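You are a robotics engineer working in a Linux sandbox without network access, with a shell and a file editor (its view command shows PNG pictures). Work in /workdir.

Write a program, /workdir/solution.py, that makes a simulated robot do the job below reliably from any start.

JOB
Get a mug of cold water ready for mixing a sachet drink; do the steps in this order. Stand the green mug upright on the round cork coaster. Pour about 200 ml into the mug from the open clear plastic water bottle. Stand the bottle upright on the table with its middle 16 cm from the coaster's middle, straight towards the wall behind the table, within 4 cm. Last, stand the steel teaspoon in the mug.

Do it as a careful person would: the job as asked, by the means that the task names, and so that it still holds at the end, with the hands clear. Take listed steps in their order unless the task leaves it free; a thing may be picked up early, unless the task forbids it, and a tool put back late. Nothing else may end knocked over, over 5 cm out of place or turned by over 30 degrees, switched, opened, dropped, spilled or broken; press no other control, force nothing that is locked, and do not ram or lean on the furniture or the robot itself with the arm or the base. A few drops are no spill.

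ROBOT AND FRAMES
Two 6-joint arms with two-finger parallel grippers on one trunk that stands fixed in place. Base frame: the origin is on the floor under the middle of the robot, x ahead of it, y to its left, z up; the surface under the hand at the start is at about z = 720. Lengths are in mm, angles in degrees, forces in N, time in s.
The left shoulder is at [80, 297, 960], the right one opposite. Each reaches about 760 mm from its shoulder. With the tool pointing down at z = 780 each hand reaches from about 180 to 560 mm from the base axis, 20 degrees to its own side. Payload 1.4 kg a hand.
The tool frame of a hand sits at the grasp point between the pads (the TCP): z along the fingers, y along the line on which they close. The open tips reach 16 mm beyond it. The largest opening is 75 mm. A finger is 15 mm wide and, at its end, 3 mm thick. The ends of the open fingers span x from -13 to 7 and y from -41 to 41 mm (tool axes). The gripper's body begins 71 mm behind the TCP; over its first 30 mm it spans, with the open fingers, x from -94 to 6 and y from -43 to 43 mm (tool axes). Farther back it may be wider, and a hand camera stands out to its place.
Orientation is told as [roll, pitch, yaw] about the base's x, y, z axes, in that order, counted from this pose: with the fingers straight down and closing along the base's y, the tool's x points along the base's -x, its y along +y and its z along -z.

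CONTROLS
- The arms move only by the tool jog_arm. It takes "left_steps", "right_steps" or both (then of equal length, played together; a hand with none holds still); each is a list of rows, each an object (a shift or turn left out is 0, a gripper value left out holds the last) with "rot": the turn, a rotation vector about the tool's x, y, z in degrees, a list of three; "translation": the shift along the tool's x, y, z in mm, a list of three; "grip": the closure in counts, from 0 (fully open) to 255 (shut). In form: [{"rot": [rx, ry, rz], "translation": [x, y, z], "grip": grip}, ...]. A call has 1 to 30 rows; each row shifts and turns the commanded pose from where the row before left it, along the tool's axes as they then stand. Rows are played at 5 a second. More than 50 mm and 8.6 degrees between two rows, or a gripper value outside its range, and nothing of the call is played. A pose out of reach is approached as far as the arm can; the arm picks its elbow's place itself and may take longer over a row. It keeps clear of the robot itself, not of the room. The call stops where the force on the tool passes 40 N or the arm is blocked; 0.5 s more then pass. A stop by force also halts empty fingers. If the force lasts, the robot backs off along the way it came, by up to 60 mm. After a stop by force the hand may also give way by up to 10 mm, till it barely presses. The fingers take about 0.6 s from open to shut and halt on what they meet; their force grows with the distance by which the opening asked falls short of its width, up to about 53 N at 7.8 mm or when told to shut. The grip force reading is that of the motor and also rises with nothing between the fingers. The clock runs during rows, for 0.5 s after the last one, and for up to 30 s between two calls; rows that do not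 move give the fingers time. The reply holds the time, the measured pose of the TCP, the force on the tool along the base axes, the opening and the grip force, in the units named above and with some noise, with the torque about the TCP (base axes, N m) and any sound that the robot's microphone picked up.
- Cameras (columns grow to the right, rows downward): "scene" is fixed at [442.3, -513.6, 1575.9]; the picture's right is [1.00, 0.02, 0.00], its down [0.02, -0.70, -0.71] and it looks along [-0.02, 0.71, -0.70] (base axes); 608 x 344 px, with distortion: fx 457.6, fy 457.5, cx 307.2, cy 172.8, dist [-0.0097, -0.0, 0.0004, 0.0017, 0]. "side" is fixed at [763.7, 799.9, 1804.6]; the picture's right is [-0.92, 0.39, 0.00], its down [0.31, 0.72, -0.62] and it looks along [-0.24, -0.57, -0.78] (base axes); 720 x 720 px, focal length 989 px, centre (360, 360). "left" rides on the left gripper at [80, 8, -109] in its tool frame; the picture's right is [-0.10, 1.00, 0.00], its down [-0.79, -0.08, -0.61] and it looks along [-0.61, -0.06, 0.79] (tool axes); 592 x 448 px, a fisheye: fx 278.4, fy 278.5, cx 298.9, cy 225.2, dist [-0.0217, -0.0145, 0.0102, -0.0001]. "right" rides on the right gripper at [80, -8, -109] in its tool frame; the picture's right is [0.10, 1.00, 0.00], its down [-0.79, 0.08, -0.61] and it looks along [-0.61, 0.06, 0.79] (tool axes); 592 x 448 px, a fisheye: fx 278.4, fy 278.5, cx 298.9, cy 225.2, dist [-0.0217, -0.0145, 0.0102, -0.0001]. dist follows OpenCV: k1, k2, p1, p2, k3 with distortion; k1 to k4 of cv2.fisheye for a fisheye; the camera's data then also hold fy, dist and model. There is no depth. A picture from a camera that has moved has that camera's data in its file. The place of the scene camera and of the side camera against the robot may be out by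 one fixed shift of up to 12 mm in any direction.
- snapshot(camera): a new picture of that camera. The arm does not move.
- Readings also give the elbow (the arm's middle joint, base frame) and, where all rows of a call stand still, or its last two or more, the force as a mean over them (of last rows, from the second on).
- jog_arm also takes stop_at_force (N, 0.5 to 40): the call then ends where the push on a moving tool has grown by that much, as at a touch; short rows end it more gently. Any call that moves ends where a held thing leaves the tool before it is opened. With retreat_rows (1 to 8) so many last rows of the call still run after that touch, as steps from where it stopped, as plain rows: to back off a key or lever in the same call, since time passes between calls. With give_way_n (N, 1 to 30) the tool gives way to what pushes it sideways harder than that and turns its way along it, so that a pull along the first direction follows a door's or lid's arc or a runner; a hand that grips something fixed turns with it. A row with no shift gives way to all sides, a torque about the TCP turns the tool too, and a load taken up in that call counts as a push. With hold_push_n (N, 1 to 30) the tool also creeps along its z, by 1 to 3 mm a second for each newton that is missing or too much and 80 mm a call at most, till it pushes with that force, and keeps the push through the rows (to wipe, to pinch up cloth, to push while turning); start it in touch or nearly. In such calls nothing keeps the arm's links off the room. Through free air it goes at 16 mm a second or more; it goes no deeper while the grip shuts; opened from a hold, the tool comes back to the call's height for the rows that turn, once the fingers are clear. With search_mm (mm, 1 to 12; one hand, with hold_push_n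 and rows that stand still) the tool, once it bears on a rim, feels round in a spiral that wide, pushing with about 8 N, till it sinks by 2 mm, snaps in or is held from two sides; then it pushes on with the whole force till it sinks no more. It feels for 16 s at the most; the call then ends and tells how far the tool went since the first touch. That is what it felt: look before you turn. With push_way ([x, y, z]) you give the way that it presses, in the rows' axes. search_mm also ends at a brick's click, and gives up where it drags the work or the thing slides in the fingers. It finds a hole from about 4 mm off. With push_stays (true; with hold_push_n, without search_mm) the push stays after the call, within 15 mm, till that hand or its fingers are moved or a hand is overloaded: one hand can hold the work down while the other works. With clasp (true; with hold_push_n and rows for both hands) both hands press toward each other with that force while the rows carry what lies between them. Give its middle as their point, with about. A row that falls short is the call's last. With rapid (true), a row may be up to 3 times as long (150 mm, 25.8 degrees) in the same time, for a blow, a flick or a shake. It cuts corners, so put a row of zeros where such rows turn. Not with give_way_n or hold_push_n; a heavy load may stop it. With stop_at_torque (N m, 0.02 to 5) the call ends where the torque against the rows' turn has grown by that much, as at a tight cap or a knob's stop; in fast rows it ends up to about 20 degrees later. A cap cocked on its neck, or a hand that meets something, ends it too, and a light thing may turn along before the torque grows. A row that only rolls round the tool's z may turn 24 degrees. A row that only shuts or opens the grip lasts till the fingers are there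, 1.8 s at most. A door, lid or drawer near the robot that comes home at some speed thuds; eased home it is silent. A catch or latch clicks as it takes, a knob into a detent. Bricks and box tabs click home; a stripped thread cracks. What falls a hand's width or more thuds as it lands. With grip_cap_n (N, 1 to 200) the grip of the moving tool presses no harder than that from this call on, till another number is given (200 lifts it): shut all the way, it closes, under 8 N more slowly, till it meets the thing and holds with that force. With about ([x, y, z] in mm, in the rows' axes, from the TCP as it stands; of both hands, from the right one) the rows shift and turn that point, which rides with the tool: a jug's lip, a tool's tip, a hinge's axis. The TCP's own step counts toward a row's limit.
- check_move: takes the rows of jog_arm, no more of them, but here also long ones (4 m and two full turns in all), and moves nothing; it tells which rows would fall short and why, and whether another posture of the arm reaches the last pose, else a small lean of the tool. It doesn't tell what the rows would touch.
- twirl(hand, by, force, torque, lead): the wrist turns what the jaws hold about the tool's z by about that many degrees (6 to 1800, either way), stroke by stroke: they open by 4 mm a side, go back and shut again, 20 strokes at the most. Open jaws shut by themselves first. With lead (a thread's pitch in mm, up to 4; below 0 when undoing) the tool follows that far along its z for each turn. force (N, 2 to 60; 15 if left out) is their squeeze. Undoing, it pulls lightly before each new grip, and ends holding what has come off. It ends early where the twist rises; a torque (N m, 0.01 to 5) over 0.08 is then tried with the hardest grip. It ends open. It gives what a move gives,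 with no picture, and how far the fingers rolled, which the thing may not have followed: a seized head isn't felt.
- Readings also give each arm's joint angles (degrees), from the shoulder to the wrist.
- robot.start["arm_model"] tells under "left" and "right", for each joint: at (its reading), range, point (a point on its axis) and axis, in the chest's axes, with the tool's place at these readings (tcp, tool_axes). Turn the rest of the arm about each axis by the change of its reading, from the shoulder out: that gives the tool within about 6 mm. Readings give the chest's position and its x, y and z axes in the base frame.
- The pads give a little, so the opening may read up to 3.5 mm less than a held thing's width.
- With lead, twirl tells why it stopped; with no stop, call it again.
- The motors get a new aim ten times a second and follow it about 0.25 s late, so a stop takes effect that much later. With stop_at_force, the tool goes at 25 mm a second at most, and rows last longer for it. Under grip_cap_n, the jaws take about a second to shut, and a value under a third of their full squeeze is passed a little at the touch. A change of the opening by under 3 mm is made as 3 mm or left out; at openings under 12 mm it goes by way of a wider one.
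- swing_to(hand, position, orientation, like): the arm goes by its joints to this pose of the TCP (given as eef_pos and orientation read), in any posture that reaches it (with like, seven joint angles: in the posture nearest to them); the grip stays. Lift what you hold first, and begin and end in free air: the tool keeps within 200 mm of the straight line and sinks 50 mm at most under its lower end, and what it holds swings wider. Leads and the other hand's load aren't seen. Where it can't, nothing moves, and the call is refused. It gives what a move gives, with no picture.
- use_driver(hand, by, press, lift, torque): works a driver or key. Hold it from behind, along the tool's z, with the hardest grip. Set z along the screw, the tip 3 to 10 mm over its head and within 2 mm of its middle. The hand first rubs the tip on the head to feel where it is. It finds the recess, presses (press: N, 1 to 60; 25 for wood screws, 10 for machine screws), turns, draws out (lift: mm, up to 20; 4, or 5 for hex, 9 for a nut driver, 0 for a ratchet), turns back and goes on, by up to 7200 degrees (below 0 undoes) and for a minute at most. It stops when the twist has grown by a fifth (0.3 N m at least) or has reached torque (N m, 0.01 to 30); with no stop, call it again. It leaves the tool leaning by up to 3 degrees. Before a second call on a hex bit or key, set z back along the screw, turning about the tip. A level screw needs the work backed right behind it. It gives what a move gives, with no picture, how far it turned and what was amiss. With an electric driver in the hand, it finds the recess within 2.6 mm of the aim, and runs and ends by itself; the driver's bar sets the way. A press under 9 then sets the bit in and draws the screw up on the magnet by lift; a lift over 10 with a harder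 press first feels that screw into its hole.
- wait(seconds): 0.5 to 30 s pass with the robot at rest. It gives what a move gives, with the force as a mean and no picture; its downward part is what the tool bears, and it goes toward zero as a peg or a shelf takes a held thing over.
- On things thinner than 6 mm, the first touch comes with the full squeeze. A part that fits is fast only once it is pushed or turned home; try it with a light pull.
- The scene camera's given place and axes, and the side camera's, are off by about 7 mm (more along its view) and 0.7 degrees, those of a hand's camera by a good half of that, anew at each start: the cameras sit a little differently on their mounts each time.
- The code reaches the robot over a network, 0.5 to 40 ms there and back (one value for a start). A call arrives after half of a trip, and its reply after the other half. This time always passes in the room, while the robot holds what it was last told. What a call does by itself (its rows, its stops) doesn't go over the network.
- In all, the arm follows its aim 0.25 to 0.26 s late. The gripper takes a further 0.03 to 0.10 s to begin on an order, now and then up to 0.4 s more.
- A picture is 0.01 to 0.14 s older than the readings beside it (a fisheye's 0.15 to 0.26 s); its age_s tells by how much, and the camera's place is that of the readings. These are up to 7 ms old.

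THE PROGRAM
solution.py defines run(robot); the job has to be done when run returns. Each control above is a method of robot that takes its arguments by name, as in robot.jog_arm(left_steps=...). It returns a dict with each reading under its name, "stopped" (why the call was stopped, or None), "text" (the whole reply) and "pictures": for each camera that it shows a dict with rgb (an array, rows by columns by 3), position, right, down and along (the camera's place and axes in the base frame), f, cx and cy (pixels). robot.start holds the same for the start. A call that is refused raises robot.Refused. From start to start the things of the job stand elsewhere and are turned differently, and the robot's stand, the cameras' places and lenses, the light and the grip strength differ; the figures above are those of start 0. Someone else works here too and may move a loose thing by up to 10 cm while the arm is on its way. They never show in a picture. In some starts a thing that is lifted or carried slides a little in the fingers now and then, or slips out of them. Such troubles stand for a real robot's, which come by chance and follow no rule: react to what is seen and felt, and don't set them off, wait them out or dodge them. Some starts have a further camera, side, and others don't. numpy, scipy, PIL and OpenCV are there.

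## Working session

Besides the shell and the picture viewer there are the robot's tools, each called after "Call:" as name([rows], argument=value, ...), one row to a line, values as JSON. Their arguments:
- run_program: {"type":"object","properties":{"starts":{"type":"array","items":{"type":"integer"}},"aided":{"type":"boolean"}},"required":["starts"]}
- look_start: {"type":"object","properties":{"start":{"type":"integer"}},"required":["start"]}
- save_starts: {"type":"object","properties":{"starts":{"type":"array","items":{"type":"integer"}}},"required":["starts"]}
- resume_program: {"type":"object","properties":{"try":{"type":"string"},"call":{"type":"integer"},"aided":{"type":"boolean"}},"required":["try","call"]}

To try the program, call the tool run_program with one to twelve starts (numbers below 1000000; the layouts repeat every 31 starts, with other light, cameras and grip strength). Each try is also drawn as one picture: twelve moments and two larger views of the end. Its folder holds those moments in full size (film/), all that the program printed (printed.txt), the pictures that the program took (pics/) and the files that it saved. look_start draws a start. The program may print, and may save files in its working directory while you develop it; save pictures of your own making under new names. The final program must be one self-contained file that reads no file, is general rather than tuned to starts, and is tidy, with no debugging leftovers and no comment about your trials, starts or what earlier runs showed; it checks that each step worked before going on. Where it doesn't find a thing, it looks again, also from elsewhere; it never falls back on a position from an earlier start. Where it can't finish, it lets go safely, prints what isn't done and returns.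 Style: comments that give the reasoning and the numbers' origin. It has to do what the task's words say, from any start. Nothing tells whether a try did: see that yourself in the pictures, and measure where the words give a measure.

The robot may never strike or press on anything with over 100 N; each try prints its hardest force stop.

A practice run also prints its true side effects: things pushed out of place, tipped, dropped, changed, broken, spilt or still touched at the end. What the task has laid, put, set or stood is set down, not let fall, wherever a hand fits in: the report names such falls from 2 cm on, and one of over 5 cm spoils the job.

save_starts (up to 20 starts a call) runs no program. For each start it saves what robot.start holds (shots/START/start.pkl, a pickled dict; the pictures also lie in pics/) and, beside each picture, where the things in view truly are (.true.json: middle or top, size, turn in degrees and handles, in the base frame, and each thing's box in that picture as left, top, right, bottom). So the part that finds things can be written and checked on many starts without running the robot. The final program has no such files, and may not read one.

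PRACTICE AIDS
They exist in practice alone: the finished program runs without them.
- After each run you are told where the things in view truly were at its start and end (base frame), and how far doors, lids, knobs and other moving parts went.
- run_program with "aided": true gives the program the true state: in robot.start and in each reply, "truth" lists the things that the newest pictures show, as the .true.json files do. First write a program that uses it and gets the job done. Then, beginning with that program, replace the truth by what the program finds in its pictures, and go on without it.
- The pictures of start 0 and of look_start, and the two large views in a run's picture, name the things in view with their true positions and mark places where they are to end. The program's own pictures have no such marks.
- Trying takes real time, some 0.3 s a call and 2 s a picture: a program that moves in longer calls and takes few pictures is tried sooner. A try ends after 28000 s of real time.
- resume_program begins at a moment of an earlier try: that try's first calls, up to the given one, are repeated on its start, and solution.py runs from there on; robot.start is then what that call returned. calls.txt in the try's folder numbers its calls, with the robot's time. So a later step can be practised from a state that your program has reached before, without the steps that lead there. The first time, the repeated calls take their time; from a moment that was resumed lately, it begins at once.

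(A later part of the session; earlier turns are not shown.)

```bash
cd /workdir; mkdir -p dev; cat > dev/common.py <<'E'
import pickle, json, glob, os, numpy as np, cv2
def load(s):
    d=pickle.load(open(f'/workdir/shots/{s}/start.pkl','rb'))
    T={}
    for f in glob.glob(f'/workdir/shots/{s}/pics/*.true.json'):
        for t in json.load(open(f))['things']:
            n=t['name']+('_top' if 'top' in t else '')
            T.setdefault(n,t)
    return d,T
def starts():
    return sorted(int(x) for x in os.listdir('/workdir/shots'))
E
cd dev; python3 -c "
from common import *
for s in starts():
    d,T=load(s)
    print(s, list(d['pictures']), 'L',d['left_eef_pos'],'R',d['right_eef_pos'], d['chest position'], d['pictures']['scene']['position'], d['pictures']['scene']['rgb'].shape)
    for n in ['mug','coaster','water bottle','teaspoon','pale worktable top_top']:
        t=T.get(n)
        print('    ',n, None if t is None else (t.get('centre',t.get('top')),t['size'],t['yaw'],t.get('tilt'),t.get('handles')))
"
```

```text
0 ['scene', 'right', 'left', 'side'] L [297.0, 260.7, 1025.7] R [398.3, -302.6, 884.3] [0.0, 0.0, 960.1] [ 442.3 -513.6 1575.9] (344, 608, 3)
     mug ([603.0, 147.0, 767.0], [116.0, 78.0, 95.0], 125.0, 0, [[572.0, 190.0, 775.0]])
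     coaster ([465.0, 122.0, 723.0], [100.0, 100.0, 6.0], -90.0, 0, None)
     water bottle ([446.0, -44.0, 826.0], [64.0, 64.0, 213.0], 159.0, 0, None)
     teaspoon ([403.0, 314.0, 727.0], [140.0, 29.0, 14.0], -82.0, 0, [[400.0, 333.0, 727.0]])
     pale worktable top_top ([628.0, -340.0, 720.0], [1450.0, 735.0], -90.0, None, None)
1 ['scene', 'right', 'left', 'side'] L [287.6, 170.4, 1026.4] R [399.6, -299.7, 884.7] [-0.1, -0.0, 959.9] [ 839.3 -146.6 1588.5] (344, 608, 3)
     mug ([544.0, 112.0, 767.0], [116.0, 78.0, 95.0], -131.0, 0, [[509.0, 72.0, 775.0]])
     coaster ([386.0, 32.0, 723.0], [100.0, 100.0, 6.0], -90.0, 0, None)
     water bottle ([377.0, -98.0, 826.0], [64.0, 64.0, 213.0], -169.0, 0, None)
     teaspoon ([434.0, 298.0, 727.0], [140.0, 29.0, 14.0], -13.0, 0, [[415.0, 302.0, 727.0]])
     pale worktable top_top ([628.0, -290.0, 720.0], [1450.0, 735.0], -90.0, None, None)
2 ['scene', 'right', 'left', 'side'] L [298.8, 150.0, 1026.5] R [393.9, -300.3, 884.2] [0.1, -0.1, 960.0] [ 458.5  560.8 1568.3] (344, 608, 3)
     mug ([693.0, -19.0, 767.0], [116.0, 78.0, 95.0], 175.0, 0, [[640.0, -14.0, 775.0]])
     coaster ([499.0, 93.0, 723.0], [100.0, 100.0, 6.0], -90.0, 0, None)
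     water bottle ([504.0, -83.0, 826.0], [64.0, 64.0, 213.0], 88.0, 0, None)
     teaspoon ([497.0, 283.0, 727.0], [140.0, 29.0, 14.0], -117.0, 0, [[506.0, 300.0, 727.0]])
     pale worktable top_top ([578.0, -240.0, 720.0], [1450.0, 735.0], -90.0, None, None)
3 ['scene', 'right', 'left', 'side'] L [250.9, 111.3, 1026.0] R [271.1, -448.5, 1022.8] [0.0, -0.0, 960.0] [ 483.1  693.6 1913.8] (344, 608, 3)
     mug ([651.0, -27.0, 767.0], [116.0, 78.0, 95.0], -110.0, 0, [[632.0, -77.0, 775.0]])
     coaster ([470.0, 67.0, 723.0], [100.0, 100.0, 6.0], -90.0, 0, None)
     water bottle ([489.0, -123.0, 826.0], [64.0, 64.0, 213.0], 77.0, 0, None)
     teaspoon ([559.0, 275.0, 727.0], [140.0, 29.0, 14.0], -40.0, 0, [[544.0, 287.0, 727.0]])
     pale worktable top_top ([627.0, -290.0, 720.0], [1450.0, 735.0], -90.0, None, None)
4 ['scene', 'right', 'left', 'side'] L [306.7, 298.1, 1027.0] R [303.1, -251.8, 1026.4] [0.0, -0.1, 960.2] [ 795.   589.9 1377.8] (344, 608, 3)
     mug ([654.0, -228.0, 767.0], [116.0, 78.0, 95.0], -11.0, 0, [[706.0, -238.0, 775.0]])
     coaster ([499.0, -59.0, 723.0], [100.0, 100.0, 6.0], -90.0, 0, None)
     water bottle ([495.0, -281.0, 826.0], [64.0, 64.0, 213.0], 43.0, 0, None)
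     teaspoon ([352.0, 78.0, 727.0], [140.0, 29.0, 14.0], 48.0, 0, [[339.0, 63.0, 727.0]])
     pale worktable top_top ([627.0, -290.0, 720.0], [1450.0, 735.0], -90.0, None, None)
5 ['scene', 'right', 'left', 'side'] L [303.0, 297.5, 1029.1] R [314.0, -237.4, 1028.4] [0.0, 0.1, 960.0] [ 710.6  437.5 1553.3] (344, 608, 3)
     mug ([637.0, -152.0, 767.0], [116.0, 78.0, 95.0], -102.0, 0, [[626.0, -204.0, 775.0]])
     coaster ([464.0, -83.0, 723.0], [100.0, 100.0, 6.0], -90.0, 0, None)
     water bottle ([504.0, -232.0, 826.0], [64.0, 64.0, 213.0], -103.0, 0, None)
     teaspoon ([506.0, 84.0, 727.0], [140.0, 29.0, 14.0], 99.0, 0, [[509.0, 65.0, 727.0]])
     pale worktable top_top ([677.0, -340.0, 720.0], [1450.0, 735.0], -90.0, None, None)
6 ['scene', 'right', 'left', 'side'] L [257.8, 86.3, 1027.0] R [282.2, -177.0, 1026.2] [0.1, 0.1, 960.0] [ 202.8  776.1 1498.3] (344, 608, 3)
     mug ([588.0, -57.0, 767.0], [116.0, 78.0, 95.0], -100.0, 0, [[579.0, -110.0, 775.0]])
     coaster ([422.0, -83.0, 723.0], [100.0, 100.0, 6.0], -90.0, 0, None)
     water bottle ([462.0, -308.0, 826.0], [64.0, 64.0, 213.0], -109.0, 0, None)
     teaspoon ([379.0, 28.0, 727.0], [140.0, 29.0, 14.0], 176.0, 0, [[398.0, 27.0, 727.0]])
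     pale worktable top_top ([627.0, -340.0, 720.0], [1450.0, 735.0], -90.0, None, None)
7 ['scene', 'right', 'left', 'side'] L [304.5, 310.3, 1025.4] R [397.8, -300.9, 884.4] [-0.0, 0.1, 960.0] [ 315.7 -533.8 1568.7] (344, 608, 3)
     mug ([586.0, 266.0, 767.0], [116.0, 78.0, 95.0], 4.0, 0, [[639.0, 270.0, 775.0]])
     coaster ([423.0, 259.0, 723.0], [100.0, 100.0, 6.0], -90.0, 0, None)
     water bottle ([436.0, 110.0, 826.0], [64.0, 64.0, 213.0], -33.0, 0, None)
     teaspoon ([588.0, 403.0, 727.0], [140.0, 29.0, 14.0], 53.0, 0, [[576.0, 388.0, 727.0]])
     pale worktable top_top ([628.0, -290.0, 720.0], [1450.0, 735.0], -90.0, None, None)
8 ['scene', 'right', 'left', 'side'] L [255.2, 99.3, 1026.1] R [274.5, -189.2, 1026.2] [0.1, 0.1, 959.9] [ 442.3  917.  1698.4] (344, 608, 3)
     mug ([563.0, -100.0, 767.0], [116.0, 78.0, 95.0], -17.0, 0, [[615.0, -115.0, 775.0]])
     coaster ([394.0, -90.0, 723.0], [100.0, 100.0, 6.0], -90.0, 0, None)
     water bottle ([383.0, -228.0, 826.0], [64.0, 64.0, 213.0], -66.0, 0, None)
     teaspoon ([393.0, 280.0, 727.0], [140.0, 29.0, 14.0], 79.0, 0, [[390.0, 261.0, 727.0]])
     pale worktable top_top ([577.0, -290.0, 720.0], [1450.0, 735.0], -90.0, None, None)
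9 ['scene', 'right', 'left', 'side'] L [312.9, 242.2, 1026.3] R [396.8, -302.1, 884.3] [-0.1, 0.1, 960.0] [ 669.9 -434.3 1584.8] (344, 608, 3)
     mug ([547.0, 58.0, 767.0], [116.0, 78.0, 95.0], -148.0, 0, [[501.0, 29.0, 775.0]])
     coaster ([417.0, 222.0, 723.0], [100.0, 100.0, 6.0], -90.0, 0, None)
     water bottle ([377.0, -35.0, 826.0], [64.0, 64.0, 213.0], 83.0, 0, None)
     teaspoon ([477.0, 401.0, 727.0], [140.0, 29.0, 14.0], -22.0, 0, [[459.0, 408.0, 727.0]])
     pale worktable top_top ([628.0, -290.0, 720.0], [1450.0, 735.0], -90.0, None, None)
10 ['scene', 'right', 'left', 'side'] L [257.6, 83.7, 1026.4] R [254.6, -100.7, 1026.5] [-0.1, 0.1, 959.9] [ 399.5  624.4 1359.4] (344, 608, 3)
     mug ([572.0, -55.0, 767.0], [116.0, 78.0, 95.0], 178.0, 0, [[519.0, -53.0, 775.0]])
     coaster ([410.0, -3.0, 723.0], [100.0, 100.0, 6.0], -90.0, 0, None)
     water bottle ([394.0, -115.0, 826.0], [64.0, 64.0, 213.0], 150.0, 0, None)
     teaspoon ([367.0, 163.0, 727.0], [140.0, 29.0, 14.0], -163.0, 0, [[386.0, 169.0, 727.0]])
     pale worktable top_top ([627.0, -290.0, 720.0], [1450.0, 735.0], -90.0, None, None)
11 ['scene', 'right', 'left', 'side'] L [299.0, 150.9, 1026.3] R [247.8, -112.7, 1026.8] [0.1, 0.1, 960.2] [ 712.1 -346.1 1491.2] (344, 608, 3)
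     mug ([575.0, -32.0, 767.0], [116.0, 78.0, 95.0], -42.0, 0, [[615.0, -67.0, 775.0]])
     coaster ([432.0, 29.0, 723.0], [100.0, 100.0, 6.0], -90.0, 0, None)
     water bottle ([412.0, -121.0, 826.0], [64.0, 64.0, 213.0], 127.0, 0, None)
     teaspoon ([439.0, 156.0, 727.0], [140.0, 29.0, 14.0], -28.0, 0, [[422.0, 165.0, 727.0]])
     pale worktable top_top ([628.0, -340.0, 720.0], [1450.0, 735.0], -90.0, None, None)
12 ['scene', 'right', 'left', 'side'] L [306.7, 299.8, 1025.8] R [281.4, -182.0, 1026.5] [-0.1, -0.1, 960.0] [ 880.   532.6 1411.2] (344, 608, 3)
     mug ([710.0, -186.0, 767.0], [116.0, 78.0, 95.0], 11.0, 0, [[762.0, -175.0, 775.0]])
     coaster ([470.0, -86.0, 723.0], [100.0, 100.0, 6.0], -90.0, 0, None)
     water bottle ([456.0, -352.0, 826.0], [64.0, 64.0, 213.0], 164.0, 0, None)
     teaspoon ([584.0, 83.0, 727.0], [140.0, 29.0, 14.0], 155.0, 0, [[602.0, 75.0, 727.0]])
     pale worktable top_top ([677.0, -290.0, 720.0], [1450.0, 735.0], -90.0, None, None)
13 ['scene', 'right', 'left', 'side'] L [247.4, 113.9, 1026.1] R [272.1, -447.4, 1024.3] [-0.1, 0.1, 960.0] [ 110.1 -656.2 1968.6] (344, 608, 3)
     mug ([690.0, -7.0, 767.0], [116.0, 78.0, 95.0], 168.0, 0, [[638.0, 3.0, 775.0]])
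     coaster ([543.0, 59.0, 723.0], [100.0, 100.0, 6.0], -90.0, 0, None)
     water bottle ([580.0, -94.0, 826.0], [64.0, 64.0, 213.0], -2.0, 0, None)
     teaspoon ([617.0, 299.0, 727.0], [140.0, 29.0, 14.0], 104.0, 0, [[622.0, 280.0, 727.0]])
     pale worktable top_top ([627.0, -290.0, 720.0], [1450.0, 735.0], -90.0, None, None)
14 ['scene', 'right', 'left', 'side'] L [298.3, 147.3, 1027.0] R [253.5, -101.7, 1026.6] [0.1, 0.2, 960.1] [ 540.1 -517.4 1436.7] (344, 608, 3)
     mug ([621.0, -18.0, 767.0], [116.0, 78.0, 95.0], 111.0, 0, [[601.0, 32.0, 775.0]])
     coaster ([352.0, 50.0, 723.0], [100.0, 100.0, 6.0], -90.0, 0, None)
     water bottle ([388.0, -136.0, 826.0], [64.0, 64.0, 213.0], -10.0, 0, None)
     teaspoon ([555.0, 265.0, 727.0], [140.0, 29.0, 14.0], -124.0, 0, [[566.0, 281.0, 727.0]])
     pale worktable top_top ([628.0, -290.0, 720.0], [1450.0, 735.0], -90.0, None, None)
15 ['scene', 'right', 'left', 'side'] L [264.5, 294.0, 1025.9] R [399.2, -302.9, 884.7] [0.0, -0.0, 960.0] [ 745.1  639.3 1405.6] (344, 608, 3)
     mug ([600.0, 179.0, 767.0], [116.0, 78.0, 95.0], 167.0, 0, [[547.0, 191.0, 775.0]])
     coaster ([444.0, 215.0, 723.0], [100.0, 100.0, 6.0], -90.0, 0, None)
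     water bottle ([457.0, 68.0, 826.0], [64.0, 64.0, 213.0], 96.0, 0, None)
     teaspoon ([423.0, 315.0, 727.0], [140.0, 29.0, 14.0], 17.0, 0, [[405.0, 309.0, 727.0]])
     pale worktable top_top ([628.0, -290.0, 720.0], [1450.0, 735.0], -90.0, None, None)
16 ['scene', 'right', 'left', 'side'] L [275.0, 188.4, 1026.3] R [258.9, -90.1, 1026.3] [0.0, -0.1, 960.0] [ 871.6  353.6 1571.1] (344, 608, 3)
     mug ([655.0, 29.0, 767.0], [116.0, 78.0, 95.0], 138.0, 0, [[615.0, 65.0, 775.0]])
     coaster ([523.0, 69.0, 723.0], [100.0, 100.0, 6.0], -90.0, 0, None)
     water bottle ([492.0, -39.0, 826.0], [64.0, 64.0, 213.0], -158.0, 0, None)
     teaspoon ([521.0, 343.0, 727.0], [140.0, 29.0, 14.0], -178.0, 0, [[540.0, 344.0, 727.0]])
     pale worktable top_top ([627.0, -240.0, 720.0], [1450.0, 735.0], -90.0, None, None)
17 ['scene', 'right', 'left', 'side'] L [265.5, 69.2, 1025.4] R [271.3, -193.7, 1026.1] [0.1, 0.1, 959.9] [   28.  -1003.9  1489.3] (344, 608, 3)
     mug ([660.0, -221.0, 767.0], [116.0, 78.0, 95.0], -91.0, 0, [[659.0, -275.0, 775.0]])
     coaster ([445.0, -86.0, 723.0], [100.0, 100.0, 6.0], -90.0, 0, None)
     water bottle ([434.0, -341.0, 826.0], [64.0, 64.0, 213.0], -49.0, 0, None)
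     teaspoon ([510.0, 171.0, 727.0], [140.0, 29.0, 14.0], 31.0, 0, [[493.0, 161.0, 727.0]])
     pale worktable top_top ([627.0, -340.0, 720.0], [1450.0, 735.0], -90.0, None, None)
18 ['scene', 'right', 'left', 'side'] L [293.5, 155.1, 1026.4] R [272.7, -447.7, 1024.4] [-0.0, -0.1, 959.9] [ 525.7  500.3 1523.8] (344, 608, 3)
     mug ([716.0, -12.0, 767.0], [116.0, 78.0, 95.0], -49.0, 0, [[751.0, -52.0, 775.0]])
     coaster ([449.0, 71.0, 723.0], [100.0, 100.0, 6.0], -90.0, 0, None)
     water bottle ([461.0, -55.0, 826.0], [64.0, 64.0, 213.0], -148.0, 0, None)
     teaspoon ([512.0, 201.0, 727.0], [140.0, 29.0, 14.0], 9.0, 0, [[493.0, 198.0, 727.0]])
     pale worktable top_top ([577.0, -240.0, 720.0], [1450.0, 735.0], -90.0, None, None)
19 ['scene', 'right', 'left', 'side'] L [252.6, 103.6, 1027.4] R [251.6, -108.7, 1026.0] [0.1, -0.1, 960.0] [ 130.8 -516.3 1392. ] (344, 608, 3)
     mug ([558.0, -31.0, 767.0], [116.0, 78.0, 95.0], -33.0, 0, [[603.0, -60.0, 775.0]])
     coaster ([419.0, 62.0, 723.0], [100.0, 100.0, 6.0], -90.0, 0, None)
     water bottle ([401.0, -112.0, 826.0], [64.0, 64.0, 213.0], -63.0, 0, None)
     teaspoon ([597.0, 358.0, 727.0], [140.0, 29.0, 14.0], 8.0, 0, [[578.0, 355.0, 727.0]])
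     pale worktable top_top ([627.0, -340.0, 720.0], [1450.0, 735.0], -90.0, None, None)
20 ['scene', 'right', 'left', 'side'] L [280.9, 181.4, 1026.4] R [396.7, -300.2, 884.6] [-0.1, 0.1, 960.0] [ 674.   666.1 1360.4] (344, 608, 3)
     mug ([539.0, 136.0, 767.0], [116.0, 78.0, 95.0], 55.0, 0, [[569.0, 180.0, 775.0]])
     coaster ([397.0, 2.0, 723.0], [100.0, 100.0, 6.0], -90.0, 0, None)
     water bottle ([382.0, -141.0, 826.0], [64.0, 64.0, 213.0], -157.0, 0, None)
     teaspoon ([517.0, 288.0, 727.0], [140.0, 29.0, 14.0], -38.0, 0, [[502.0, 300.0, 727.0]])
     pale worktable top_top ([628.0, -290.0, 720.0], [1450.0, 735.0], -90.0, None, None)
21 ['scene', 'right', 'left', 'side'] L [305.8, 300.5, 1026.1] R [298.0, -151.6, 1026.6] [-0.1, -0.0, 960.0] [ 670.2  863.2 1678.6] (344, 608, 3)
     mug ([718.0, -55.0, 767.0], [116.0, 78.0, 95.0], -76.0, 0, [[732.0, -107.0, 775.0]])
     coaster ([471.0, -143.0, 723.0], [100.0, 100.0, 6.0], -90.0, 0, None)
     water bottle ([471.0, -244.0, 826.0], [64.0, 64.0, 213.0], -170.0, 0, None)
     teaspoon ([421.0, 0.0, 727.0], [140.0, 29.0, 14.0], 0.0, 0, [[402.0, 0.0, 727.0]])
     pale worktable top_top ([627.0, -340.0, 720.0], [1450.0, 735.0], -90.0, None, None)
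22 ['scene', 'right', 'left', 'side'] L [305.9, 300.3, 1025.7] R [298.9, -146.5, 1026.6] [0.1, 0.0, 960.0] [ 852.5  334.  1430.6] (344, 608, 3)
     mug ([507.0, -77.0, 767.0], [116.0, 78.0, 95.0], 30.0, 0, [[553.0, -50.0, 775.0]])
     coaster ([349.0, -7.0, 723.0], [100.0, 100.0, 6.0], -90.0, 0, None)
     water bottle ([350.0, -217.0, 826.0], [64.0, 64.0, 213.0], 57.0, 0, None)
     teaspoon ([501.0, 213.0, 727.0], [140.0, 29.0, 14.0], -147.0, 0, [[517.0, 223.0, 727.0]])
     pale worktable top_top ([627.0, -290.0, 720.0], [1450.0, 735.0], -90.0, None, None)
23 ['scene', 'right', 'left', 'side'] L [260.8, 84.1, 1026.5] R [255.8, -96.6, 1026.6] [0.1, -0.0, 960.0] [ 853.7  230.6 1493.5] (344, 608, 3)
     mug ([611.0, 16.0, 767.0], [116.0, 78.0, 95.0], -157.0, 0, [[561.0, -6.0, 775.0]])
     coaster ([419.0, -71.0, 723.0], [100.0, 100.0, 6.0], -90.0, 0, None)
     water bottle ([432.0, -215.0, 826.0], [64.0, 64.0, 213.0], 97.0, 0, None)
     teaspoon ([397.0, 123.0, 727.0], [140.0, 29.0, 14.0], 76.0, 0, [[393.0, 104.0, 727.0]])
     pale worktable top_top ([628.0, -290.0, 720.0], [1450.0, 735.0], -90.0, None, None)
24 ['scene', 'right', 'left', 'side'] L [296.8, 156.4, 1026.4] R [258.6, -464.1, 1024.6] [-0.0, 0.0, 960.2] [ 330.8 -666.8 1608. ] (344, 608, 3)
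     mug ([678.0, -35.0, 767.0], [116.0, 78.0, 95.0], -31.0, 0, [[724.0, -63.0, 775.0]])
     coaster ([439.0, 19.0, 723.0], [100.0, 100.0, 6.0], -90.0, 0, None)
     water bottle ([419.0, -213.0, 826.0], [64.0, 64.0, 213.0], -33.0, 0, None)
     teaspoon ([370.0, 194.0, 727.0], [140.0, 29.0, 14.0], 13.0, 0, [[351.0, 189.0, 727.0]])
     pale worktable top_top ([627.0, -290.0, 720.0], [1450.0, 735.0], -90.0, None, None)
25 ['scene', 'right', 'left', 'side'] L [313.2, 398.5, 1026.3] R [398.2, -302.7, 884.1] [0.1, -0.0, 959.9] [ 731.7 1020.6 1710.4] (344, 608, 3)
     mug ([596.0, 289.0, 767.0], [116.0, 78.0, 95.0], -70.0, 0, [[614.0, 239.0, 775.0]])
     coaster ([421.0, 275.0, 723.0], [100.0, 100.0, 6.0], -90.0, 0, None)
     water bottle ([443.0, 50.0, 826.0], [64.0, 64.0, 213.0], -176.0, 0, None)
     teaspoon ([394.0, 430.0, 727.0], [140.0, 29.0, 14.0], -132.0, 0, [[407.0, 444.0, 727.0]])
     pale worktable top_top ([628.0, -240.0, 720.0], [1450.0, 735.0], -90.0, None, None)
26 ['scene', 'right', 'left', 'side'] L [309.6, 243.5, 1026.1] R [396.8, -297.6, 884.2] [-0.2, -0.1, 960.0] [ 632.5 -529.1 1516.5] (344, 608, 3)
     mug ([600.0, 246.0, 767.0], [116.0, 78.0, 95.0], 128.0, 0, [[567.0, 288.0, 775.0]])
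     coaster ([446.0, 130.0, 723.0], [100.0, 100.0, 6.0], -90.0, 0, None)
     water bottle ([470.0, -72.0, 826.0], [64.0, 64.0, 213.0], -12.0, 0, None)
     teaspoon ([448.0, 297.0, 727.0], [140.0, 29.0, 14.0], 131.0, 0, [[461.0, 282.0, 727.0]])
     pale worktable top_top ([628.0, -290.0, 720.0], [1450.0, 735.0], -90.0, None, None)
27 ['scene', 'right', 'left', 'side'] L [285.7, 171.4, 1026.3] R [398.4, -300.6, 884.7] [-0.1, 0.1, 960.1] [ 618.5 -342.7 1581.8] (344, 608, 3)
     mug ([421.0, 0.0, 767.0], [116.0, 78.0, 95.0], -86.0, 0, [[425.0, -53.0, 775.0]])
     coaster ([297.0, 132.0, 723.0], [100.0, 100.0, 6.0], -90.0, 0, None)
     water bottle ([322.0, -65.0, 826.0], [64.0, 64.0, 213.0], 88.0, 0, None)
     teaspoon ([328.0, 286.0, 727.0], [140.0, 29.0, 14.0], 132.0, 0, [[341.0, 272.0, 727.0]])
     pale worktable top_top ([628.0, -290.0, 720.0], [1450.0, 735.0], -90.0, None, None)
28 ['scene', 'right', 'left', 'side'] L [279.3, 184.8, 1025.8] R [397.7, -299.8, 884.7] [0.0, 0.0, 960.1] [ 775.3 -413.7 1570.6] (344, 608, 3)
     mug ([597.0, 118.0, 767.0], [116.0, 78.0, 95.0], 30.0, 0, [[644.0, 145.0, 775.0]])
     coaster ([418.0, 138.0, 723.0], [100.0, 100.0, 6.0], -90.0, 0, None)
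     water bottle ([422.0, -37.0, 826.0], [64.0, 64.0, 213.0], -70.0, 0, None)
     teaspoon ([610.0, 306.0, 727.0], [140.0, 29.0, 14.0], -132.0, 0, [[623.0, 320.0, 727.0]])
     pale worktable top_top ([628.0, -340.0, 720.0], [1450.0, 735.0], -90.0, None, None)
29 ['scene', 'right', 'left', 'side'] L [248.8, 109.5, 1026.6] R [254.4, -468.9, 1024.0] [-0.0, 0.1, 960.0] [  43.7 -974.9 2228.7] (344, 608, 3)
     mug ([712.0, -49.0, 767.0], [116.0, 78.0, 95.0], 65.0, 0, [[734.0, 0.0, 775.0]])
     coaster ([462.0, -10.0, 723.0], [100.0, 100.0, 6.0], -90.0, 0, None)
     water bottle ([488.0, -122.0, 826.0], [64.0, 64.0, 213.0], -47.0, 0, None)
     teaspoon ([512.0, 180.0, 727.0], [140.0, 29.0, 14.0], -89.0, 0, [[511.0, 199.0, 727.0]])
     pale worktable top_top ([577.0, -340.0, 720.0], [1450.0, 735.0], -90.0, None, None)
30 ['scene', 'right', 'left', 'side'] L [332.5, 263.4, 1026.2] R [398.4, -302.7, 884.5] [0.1, 0.1, 960.1] [ 740.3 -508.6 1491.6] (344, 608, 3)
     mug ([608.0, 18.0, 767.0], [116.0, 78.0, 95.0], -77.0, 0, [[620.0, -35.0, 775.0]])
     coaster ([424.0, 195.0, 723.0], [100.0, 100.0, 6.0], -90.0, 0, None)
     water bottle ([417.0, 8.0, 826.0], [64.0, 64.0, 213.0], 143.0, 0, None)
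     teaspoon ([513.0, 368.0, 727.0], [140.0, 29.0, 14.0], -28.0, 0, [[496.0, 377.0, 727.0]])
     pale worktable top_top ([628.0, -290.0, 720.0], [1450.0, 735.0], -90.0, None, None)
31 ['scene', 'right', 'left', 'side'] L [315.3, 283.3, 1025.7] R [397.7, -297.4, 884.8] [-0.0, 0.0, 960.0] [ 545.1 -579.8 1494.4] (344, 608, 3)
     mug ([603.0, 147.0, 767.0], [116.0, 78.0, 95.0], 125.0, 0, [[572.0, 190.0, 775.0]])
     coaster ([465.0, 122.0, 723.0], [100.0, 100.0, 6.0], -90.0, 0, None)
     water bottle ([446.0, -44.0, 826.0], [64.0, 64.0, 213.0], 159.0, 0, None)
     teaspoon ([403.0, 314.0, 727.0], [140.0, 29.0, 14.0], -82.0, 0, [[400.0, 333.0, 727.0]])
     pale worktable top_top ([628.0, -340.0, 720.0], [1450.0, 735.0], -90.0, None, None)
32 ['scene', 'right', 'left', 'side'] L [281.5, 179.8, 1026.1] R [399.7, -301.0, 884.8] [0.1, 0.1, 960.0] [ 600.2 -444.4 1574.2] (344, 608, 3)
     mug ([544.0, 112.0, 767.0], [116.0, 78.0, 95.0], -131.0, 0, [[509.0, 72.0, 775.0]])
     coaster ([386.0, 32.0, 723.0], [100.0, 100.0, 6.0], -90.0, 0, None)
     water bottle ([377.0, -98.0, 826.0], [64.0, 64.0, 213.0], -169.0, 0, None)
     teaspoon ([434.0, 298.0, 727.0], [140.0, 29.0, 14.0], -13.0, 0, [[415.0, 302.0, 727.0]])
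     pale worktable top_top ([628.0, -290.0, 720.0], [1450.0, 735.0], -90.0, None, None)
33 ['scene', 'right', 'left', 'side'] L [281.8, 180.9, 1026.0] R [255.5, -94.4, 1026.3] [-0.0, 0.0, 960.0] [ 497.4 -468.2 1439.6] (344, 608, 3)
     mug ([693.0, -19.0, 767.0], [116.0, 78.0, 95.0], 175.0, 0, [[640.0, -14.0, 775.0]])
     coaster ([499.0, 93.0, 723.0], [100.0, 100.0, 6.0], -90.0, 0, None)
     water bottle ([504.0, -83.0, 826.0], [64.0, 64.0, 213.0], 88.0, 0, None)
     teaspoon ([497.0, 283.0, 727.0], [140.0, 29.0, 14.0], -117.0, 0, [[506.0, 300.0, 727.0]])
     pale worktable top_top ([578.0, -240.0, 720.0], [1450.0, 735.0], -90.0, None, None)
34 ['scene', 'right', 'left', 'side'] L [287.3, 168.8, 1026.5] R [245.6, -118.5, 1025.5] [0.0, 0.2, 960.0] [ 657.7 1030.6 1492.5] (344, 608, 3)
     mug ([651.0, -27.0, 767.0], [116.0, 78.0, 95.0], -110.0, 0, [[632.0, -77.0, 775.0]])
     coaster ([470.0, 67.0, 723.0], [100.0, 100.0, 6.0], -90.0, 0, None)
     water bottle ([489.0, -123.0, 826.0], [64.0, 64.0, 213.0], 77.0, 0, None)
     teaspoon ([559.0, 275.0, 727.0], [140.0, 29.0, 14.0], -40.0, 0, [[544.0, 287.0, 727.0]])
     pale worktable top_top ([627.0, -290.0, 720.0], [1450.0, 735.0], -90.0, None, None)
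35 ['scene', 'right', 'left', 'side'] L [307.8, 299.5, 1026.4] R [295.1, -260.5, 1026.2] [0.1, -0.1, 959.9] [ 591.  -537.4 1547.3] (344, 608, 3)
     mug ([654.0, -228.0, 767.0], [116.0, 78.0, 95.0], -11.0, 0, [[706.0, -238.0, 775.0]])
     coaster ([499.0, -59.0, 723.0], [100.0, 100.0, 6.0], -90.0, 0, None)
     water bottle ([495.0, -281.0, 826.0], [64.0, 64.0, 213.0], 43.0, 0, None)
     teaspoon ([352.0, 78.0, 727.0], [140.0, 29.0, 14.0], 48.0, 0, [[339.0, 63.0, 727.0]])
     pale worktable top_top ([627.0, -290.0, 720.0], [1450.0, 735.0], -90.0, None, None)
36 ['scene', 'right', 'left', 'side'] L [302.9, 300.2, 1025.6] R [281.4, -175.6, 1025.3] [-0.0, -0.0, 959.8] [ 426.  -445.1 1581.3] (344, 608, 3)
     mug ([637.0, -152.0, 767.0], [116.0, 78.0, 95.0], -102.0, 0, [[626.0, -204.0, 775.0]])
     coaster ([464.0, -83.0, 723.0], [100.0, 100.0, 6.0], -90.0, 0, None)
     water bottle ([504.0, -232.0, 826.0], [64.0, 64.0, 213.0], -103.0, 0, None)
     teaspoon ([506.0, 84.0, 727.0], [140.0, 29.0, 14.0], 99.0, 0, [[509.0, 65.0, 727.0]])
     pale worktable top_top ([677.0, -340.0, 720.0], [1450.0, 735.0], -90.0, None, None)
37 ['scene', 'right', 'left', 'side'] L [256.2, 91.6, 1026.8] R [278.7, -182.2, 1026.3] [-0.2, 0.0, 959.9] [ 518.4  407.7 1429.5] (344, 608, 3)
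     mug ([588.0, -57.0, 767.0], [116.0, 78.0, 95.0], -100.0, 0, [[579.0, -110.0, 775.0]])
     coaster ([422.0, -83.0, 723.0], [100.0, 100.0, 6.0], -90.0, 0, None)
     water bottle ([462.0, -308.0, 826.0], [64.0, 64.0, 213.0], -109.0, 0, None)
     teaspoon ([379.0, 28.0, 727.0], [140.0, 29.0, 14.0], 176.0, 0, [[398.0, 27.0, 727.0]])
     pale worktable top_top ([627.0, -340.0, 720.0], [1450.0, 735.0], -90.0, None, None)
38 ['scene', 'right', 'left', 'side'] L [291.7, 304.9, 1025.4] R [397.5, -302.5, 884.8] [-0.1, 0.1, 960.1] [ 193.9 -710.5 1863.1] (344, 608, 3)
     mug ([586.0, 266.0, 767.0], [116.0, 78.0, 95.0], 4.0, 0, [[639.0, 270.0, 775.0]])
     coaster ([423.0, 259.0, 723.0], [100.0, 100.0, 6.0], -90.0, 0, None)
     water bottle ([436.0, 110.0, 826.0], [64.0, 64.0, 213.0], -33.0, 0, None)
     teaspoon ([588.0, 403.0, 727.0], [140.0, 29.0, 14.0], 53.0, 0, [[576.0, 388.0, 727.0]])
     pale worktable top_top ([628.0, -290.0, 720.0], [1450.0, 735.0], -90.0, None, None)
39 ['scene', 'right', 'left', 'side'] L [256.2, 97.1, 1026.4] R [297.1, -157.4, 1029.7] [0.2, 0.0, 959.9] [ 496.8  691.  1410.1] (344, 608, 3)
     mug ([563.0, -100.0, 767.0], [116.0, 78.0, 95.0], -17.0, 0, [[615.0, -115.0, 775.0]])
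     coaster ([394.0, -90.0, 723.0], [100.0, 100.0, 6.0], -90.0, 0, None)
     water bottle ([383.0, -228.0, 826.0], [64.0, 64.0, 213.0], -66.0, 0, None)
     teaspoon ([393.0, 280.0, 727.0], [140.0, 29.0, 14.0], 79.0, 0, [[390.0, 261.0, 727.0]])
     pale worktable top_top ([577.0, -290.0, 720.0], [1450.0, 735.0], -90.0, None, None)
```

```bash
cd /workdir/dev; python3 -c "
from common import *
for cam,cols,sc,rng in [('scene',3,1.0,range(1,13)),('side',4,0.62,range(1,13)),('left',3,1,range(1,10))]:
    ims=[]
    for s in rng:
        d,T=load(s)
        im=d['pictures'][cam]['rgb'][:,:,::-1].copy()
        im=cv2.resize(im,None,fx=sc,fy=sc,interpolation=cv2.INTER_AREA)
        cv2.putText(im,str(s),(5,20),0,0.7,(0,0,255),2); ims.append(im)
    cv2.imwrite(f'm_{cam}.png',np.vstack([np.hstack(ims[i:i+cols]) for i in range(0,len(ims),cols)]))
for s in range(0,40,3):
    d,T=load(s)
    print(s,[(c,p['rgb'].shape,p['f'],p.get('dist'), p['position']) for c,p in d['pictures'].items() if c in('side','left','scene')])
names={}
for s in range(31):
    d,T=load(s)
    for n,t in T.items(): names.setdefault(n,[]).append((s,t.get('centre',t.get('top'))))
for n,v in names.items():
    if n not in ('mug','coaster','coaster_top','water bottle','teaspoon'): print(n,v[:8])
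"
```

```text
0 [('scene', (344, 608, 3), 457.6, array([-0.0097, -0.    ,  0.0004,  0.0017,  0.    ]), array([ 442.3, -513.6, 1575.9])), ('left', (448, 592, 3), 278.4, array([-0.0217, -0.0145,  0.0102, -0.0001]), array([ 216.6,  266.9, 1135.3])), ('side', (720, 720, 3), 989.1, None, array([ 763.7,  799.9, 1804.6]))]
3 [('scene', (344, 608, 3), 457.6, array([-0.0097, -0.    ,  0.0004,  0.0017,  0.    ]), array([ 483.1,  693.6, 1913.8])), ('left', (448, 592, 3), 278.4, array([-0.0217, -0.0145,  0.0102, -0.0001]), array([ 170.6,  118.6, 1134.9])), ('side', (720, 720, 3), 705.7, None, array([ 708.6, -703.6, 1497.9]))]
6 [('scene', (344, 608, 3), 457.6, array([-0.0097, -0.    ,  0.0004,  0.0017,  0.    ]), array([ 202.8,  776.1, 1498.3])), ('left', (448, 592, 3), 278.4, array([-0.0217, -0.0145,  0.0102, -0.0001]), array([ 177.9,   96.5, 1136.1])), ('side', (720, 720, 3), 989.1, None, array([  34.6, 1530.8, 1958.8]))]
9 [('scene', (344, 608, 3), 457.6, array([-0.0097, -0.    ,  0.0004,  0.0017,  0.    ]), array([ 669.9, -434.3, 1584.8])), ('left', (448, 592, 3), 278.4, array([-0.0217, -0.0145,  0.0102, -0.0001]), array([ 232.6,  249.1, 1135.2])), ('side', (720, 720, 3), 989.1, None, array([ 774. , 1329. , 1871.2]))]
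12 [('scene', (344, 608, 3), 457.6, array([-0.0097, -0.    ,  0.0004,  0.0017,  0.    ]), array([ 880. ,  532.6, 1411.2])), ('left', (448, 592, 3), 278.4, array([-0.0217, -0.0145,  0.0102, -0.0001]), array([ 225.8,  308.6, 1134.6])), ('side', (720, 720, 3), 808.5, None, array([ 369.7, -726.9, 1410.2]))]
15 [('scene', (344, 608, 3), 457.6, array([-0.0097, -0.    ,  0.0004,  0.0017,  0.    ]), array([ 745.1,  639.3, 1405.6])), ('left', (448, 592, 3), 278.4, array([-0.0217, -0.0145,  0.0102, -0.0001]), array([ 183.8,  301.6, 1135. ])), ('side', (720, 720, 3), 989.1, None, array([ 396.2, -536.2, 1555.3]))]
18 [('scene', (344, 608, 3), 453.0, array([-0.0097, -0.    ,  0.0004,  0.0017,  0.    ]), array([ 525.7,  500.3, 1523.8])), ('left', (448, 592, 3), 278.4, array([-0.0217, -0.0145,  0.0102, -0.0001]), array([ 214.7,  163.5, 1136.3])), ('side', (720, 720, 3), 989.1, None, array([ 567.4, 1235.5, 1790. ]))]
21 [('scene', (344, 608, 3), 457.6, array([-0.0097, -0.    ,  0.0004,  0.0017,  0.    ]), array([ 670.2,  863.2, 1678.6])), ('left', (448, 592, 3), 278.4, array([-0.0217, -0.0145,  0.0102, -0.0001]), array([ 225. ,  308.4, 1135.8])), ('side', (720, 720, 3), 989.1, None, array([ 807. , 1538.7, 2257.5]))]
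24 [('scene', (344, 608, 3), 457.6, array([-0.0097, -0.    ,  0.0004,  0.0017,  0.    ]), array([ 330.8, -666.8, 1608. ])), ('left', (448, 592, 3), 278.4, array([-0.0217, -0.0145,  0.0102, -0.0001]), array([ 215.9,  163.5, 1135.3])), ('side', (720, 720, 3), 989.1, None, array([  661.3, -1424.6,  1886.6]))]
27 [('scene', (344, 608, 3), 457.6, array([-0.0097, -0.    ,  0.0004,  0.0017,  0.    ]), array([ 618.5, -342.7, 1581.8])), ('left', (448, 592, 3), 278.4, array([-0.0217, -0.0145,  0.0102, -0.0001]), array([ 205.5,  179.7, 1135.6])), ('side', (720, 720, 3), 989.1, None, array([ 782.1,  536.1, 1854.5]))]
30 [('scene', (344, 608, 3), 457.6, array([-0.0097, -0.    ,  0.0004,  0.0017,  0.    ]), array([ 740.3, -508.6, 1491.6])), ('left', (448, 592, 3), 278.4, array([-0.0217, -0.0145,  0.0102, -0.0001]), array([ 252. ,  269.8, 1135.4])), ('side', (720, 720, 3), 832.5, None, array([ 803.4,  545.7, 1520.9]))]
33 [('scene', (344, 608, 3), 457.6, array([-0.0097, -0.    ,  0.0004,  0.0017,  0.    ]), array([ 497.4, -468.2, 1439.6])), ('left', (448, 592, 3), 278.4, array([-0.0217, -0.0145,  0.0102, -0.0001]), array([ 202.2,  187.8, 1134.9])), ('side', (720, 720, 3), 989.1, None, array([ 838.4,  900.9, 1666.2]))]
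36 [('scene', (344, 608, 3), 457.6, array([-0.0097, -0.    ,  0.0004,  0.0017,  0.    ]), array([ 426. , -445.1, 1581.3])), ('left', (448, 592, 3), 278.4, array([-0.0217, -0.0145,  0.0102, -0.0001]), array([ 223.9,  308. , 1136. ])), ('side', (720, 720, 3), 796.6, None, array([  29.5, -605.4, 1173.2]))]
39 [('scene', (344, 608, 3), 336.8, array([-0.0097, -0.    ,  0.0004,  0.0017,  0.    ]), array([ 496.8,  691. , 1410.1])), ('left', (448, 592, 3), 278.4, array([-0.0217, -0.0145,  0.0102, -0.0001]), array([ 174.8,  105.6, 1135.4])), ('side', (720, 720, 3), 989.1, None, array([  124.5, -1534.4,  2242.1]))]
pale worktable top_top [(0, [628.0, -340.0, 720.0]), (1, [628.0, -290.0, 720.0]), (2, [578.0, -240.0, 720.0]), (3, [627.0, -290.0, 720.0]), (4, [627.0, -290.0, 720.0]), (5, [677.0, -340.0, 720.0]), (6, [627.0, -340.0, 720.0]), (7, [628.0, -290.0, 720.0])]
lid [(0, [550.0, -250.0, 726.0]), (1, [550.0, -200.0, 726.0]), (2, [500.0, -150.0, 726.0]), (4, [550.0, -200.0, 726.0]), (5, [600.0, -250.0, 726.0]), (6, [550.0, -250.0, 726.0]), (7, [550.0, -200.0, 726.0]), (8, [500.0, -200.0, 726.0])]
kettle base [(0, [730.0, -480.0, 732.0]), (1, [730.0, -430.0, 732.0]), (2, [680.0, -380.0, 732.0]), (7, [730.0, -430.0, 732.0]), (9, [730.0, -430.0, 732.0]), (15, [730.0, -430.0, 732.0]), (20, [730.0, -430.0, 732.0]), (25, [730.0, -380.0, 732.0])]
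drink sachet [(0, [604.0, -649.0, 725.0]), (1, [604.0, -599.0, 725.0]), (2, [554.0, -549.0, 725.0]), (7, [604.0, -599.0, 725.0]), (9, [604.0, -599.0, 725.0]), (15, [604.0, -599.0, 725.0]), (18, [554.0, -549.0, 725.0]), (20, [604.0, -599.0, 725.0])]
kettle lid [(0, [830.0, -298.0, 926.0]), (1, [830.0, -248.0, 926.0]), (2, [780.0, -198.0, 926.0]), (7, [830.0, -248.0, 926.0]), (9, [830.0, -248.0, 926.0]), (15, [830.0, -248.0, 926.0]), (20, [830.0, -248.0, 926.0]), (25, [830.0, -198.0, 926.0])]
electric kettle [(0, [830.0, -333.0, 829.0]), (1, [830.0, -283.0, 829.0]), (2, [780.0, -233.0, 829.0]), (7, [830.0, -283.0, 829.0]), (9, [830.0, -283.0, 829.0]), (15, [830.0, -283.0, 829.0]), (20, [830.0, -283.0, 829.0]), (25, [830.0, -233.0, 829.0])]
kettle switch [(0, [830.0, -404.0, 937.0]), (1, [830.0, -354.0, 937.0]), (2, [780.0, -304.0, 937.0]), (7, [830.0, -354.0, 937.0]), (9, [830.0, -354.0, 937.0]), (15, [830.0, -354.0, 937.0]), (20, [830.0, -354.0, 937.0]), (25, [830.0, -304.0, 937.0])]
tear strip [(1, [645.0, -605.0, 725.0]), (2, [595.0, -555.0, 725.0]), (7, [645.0, -605.0, 725.0]), (9, [645.0, -605.0, 725.0]), (15, [645.0, -605.0, 725.0]), (20, [645.0, -605.0, 725.0]), (25, [645.0, -555.0, 725.0]), (26, [645.0, -605.0, 725.0])]
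```

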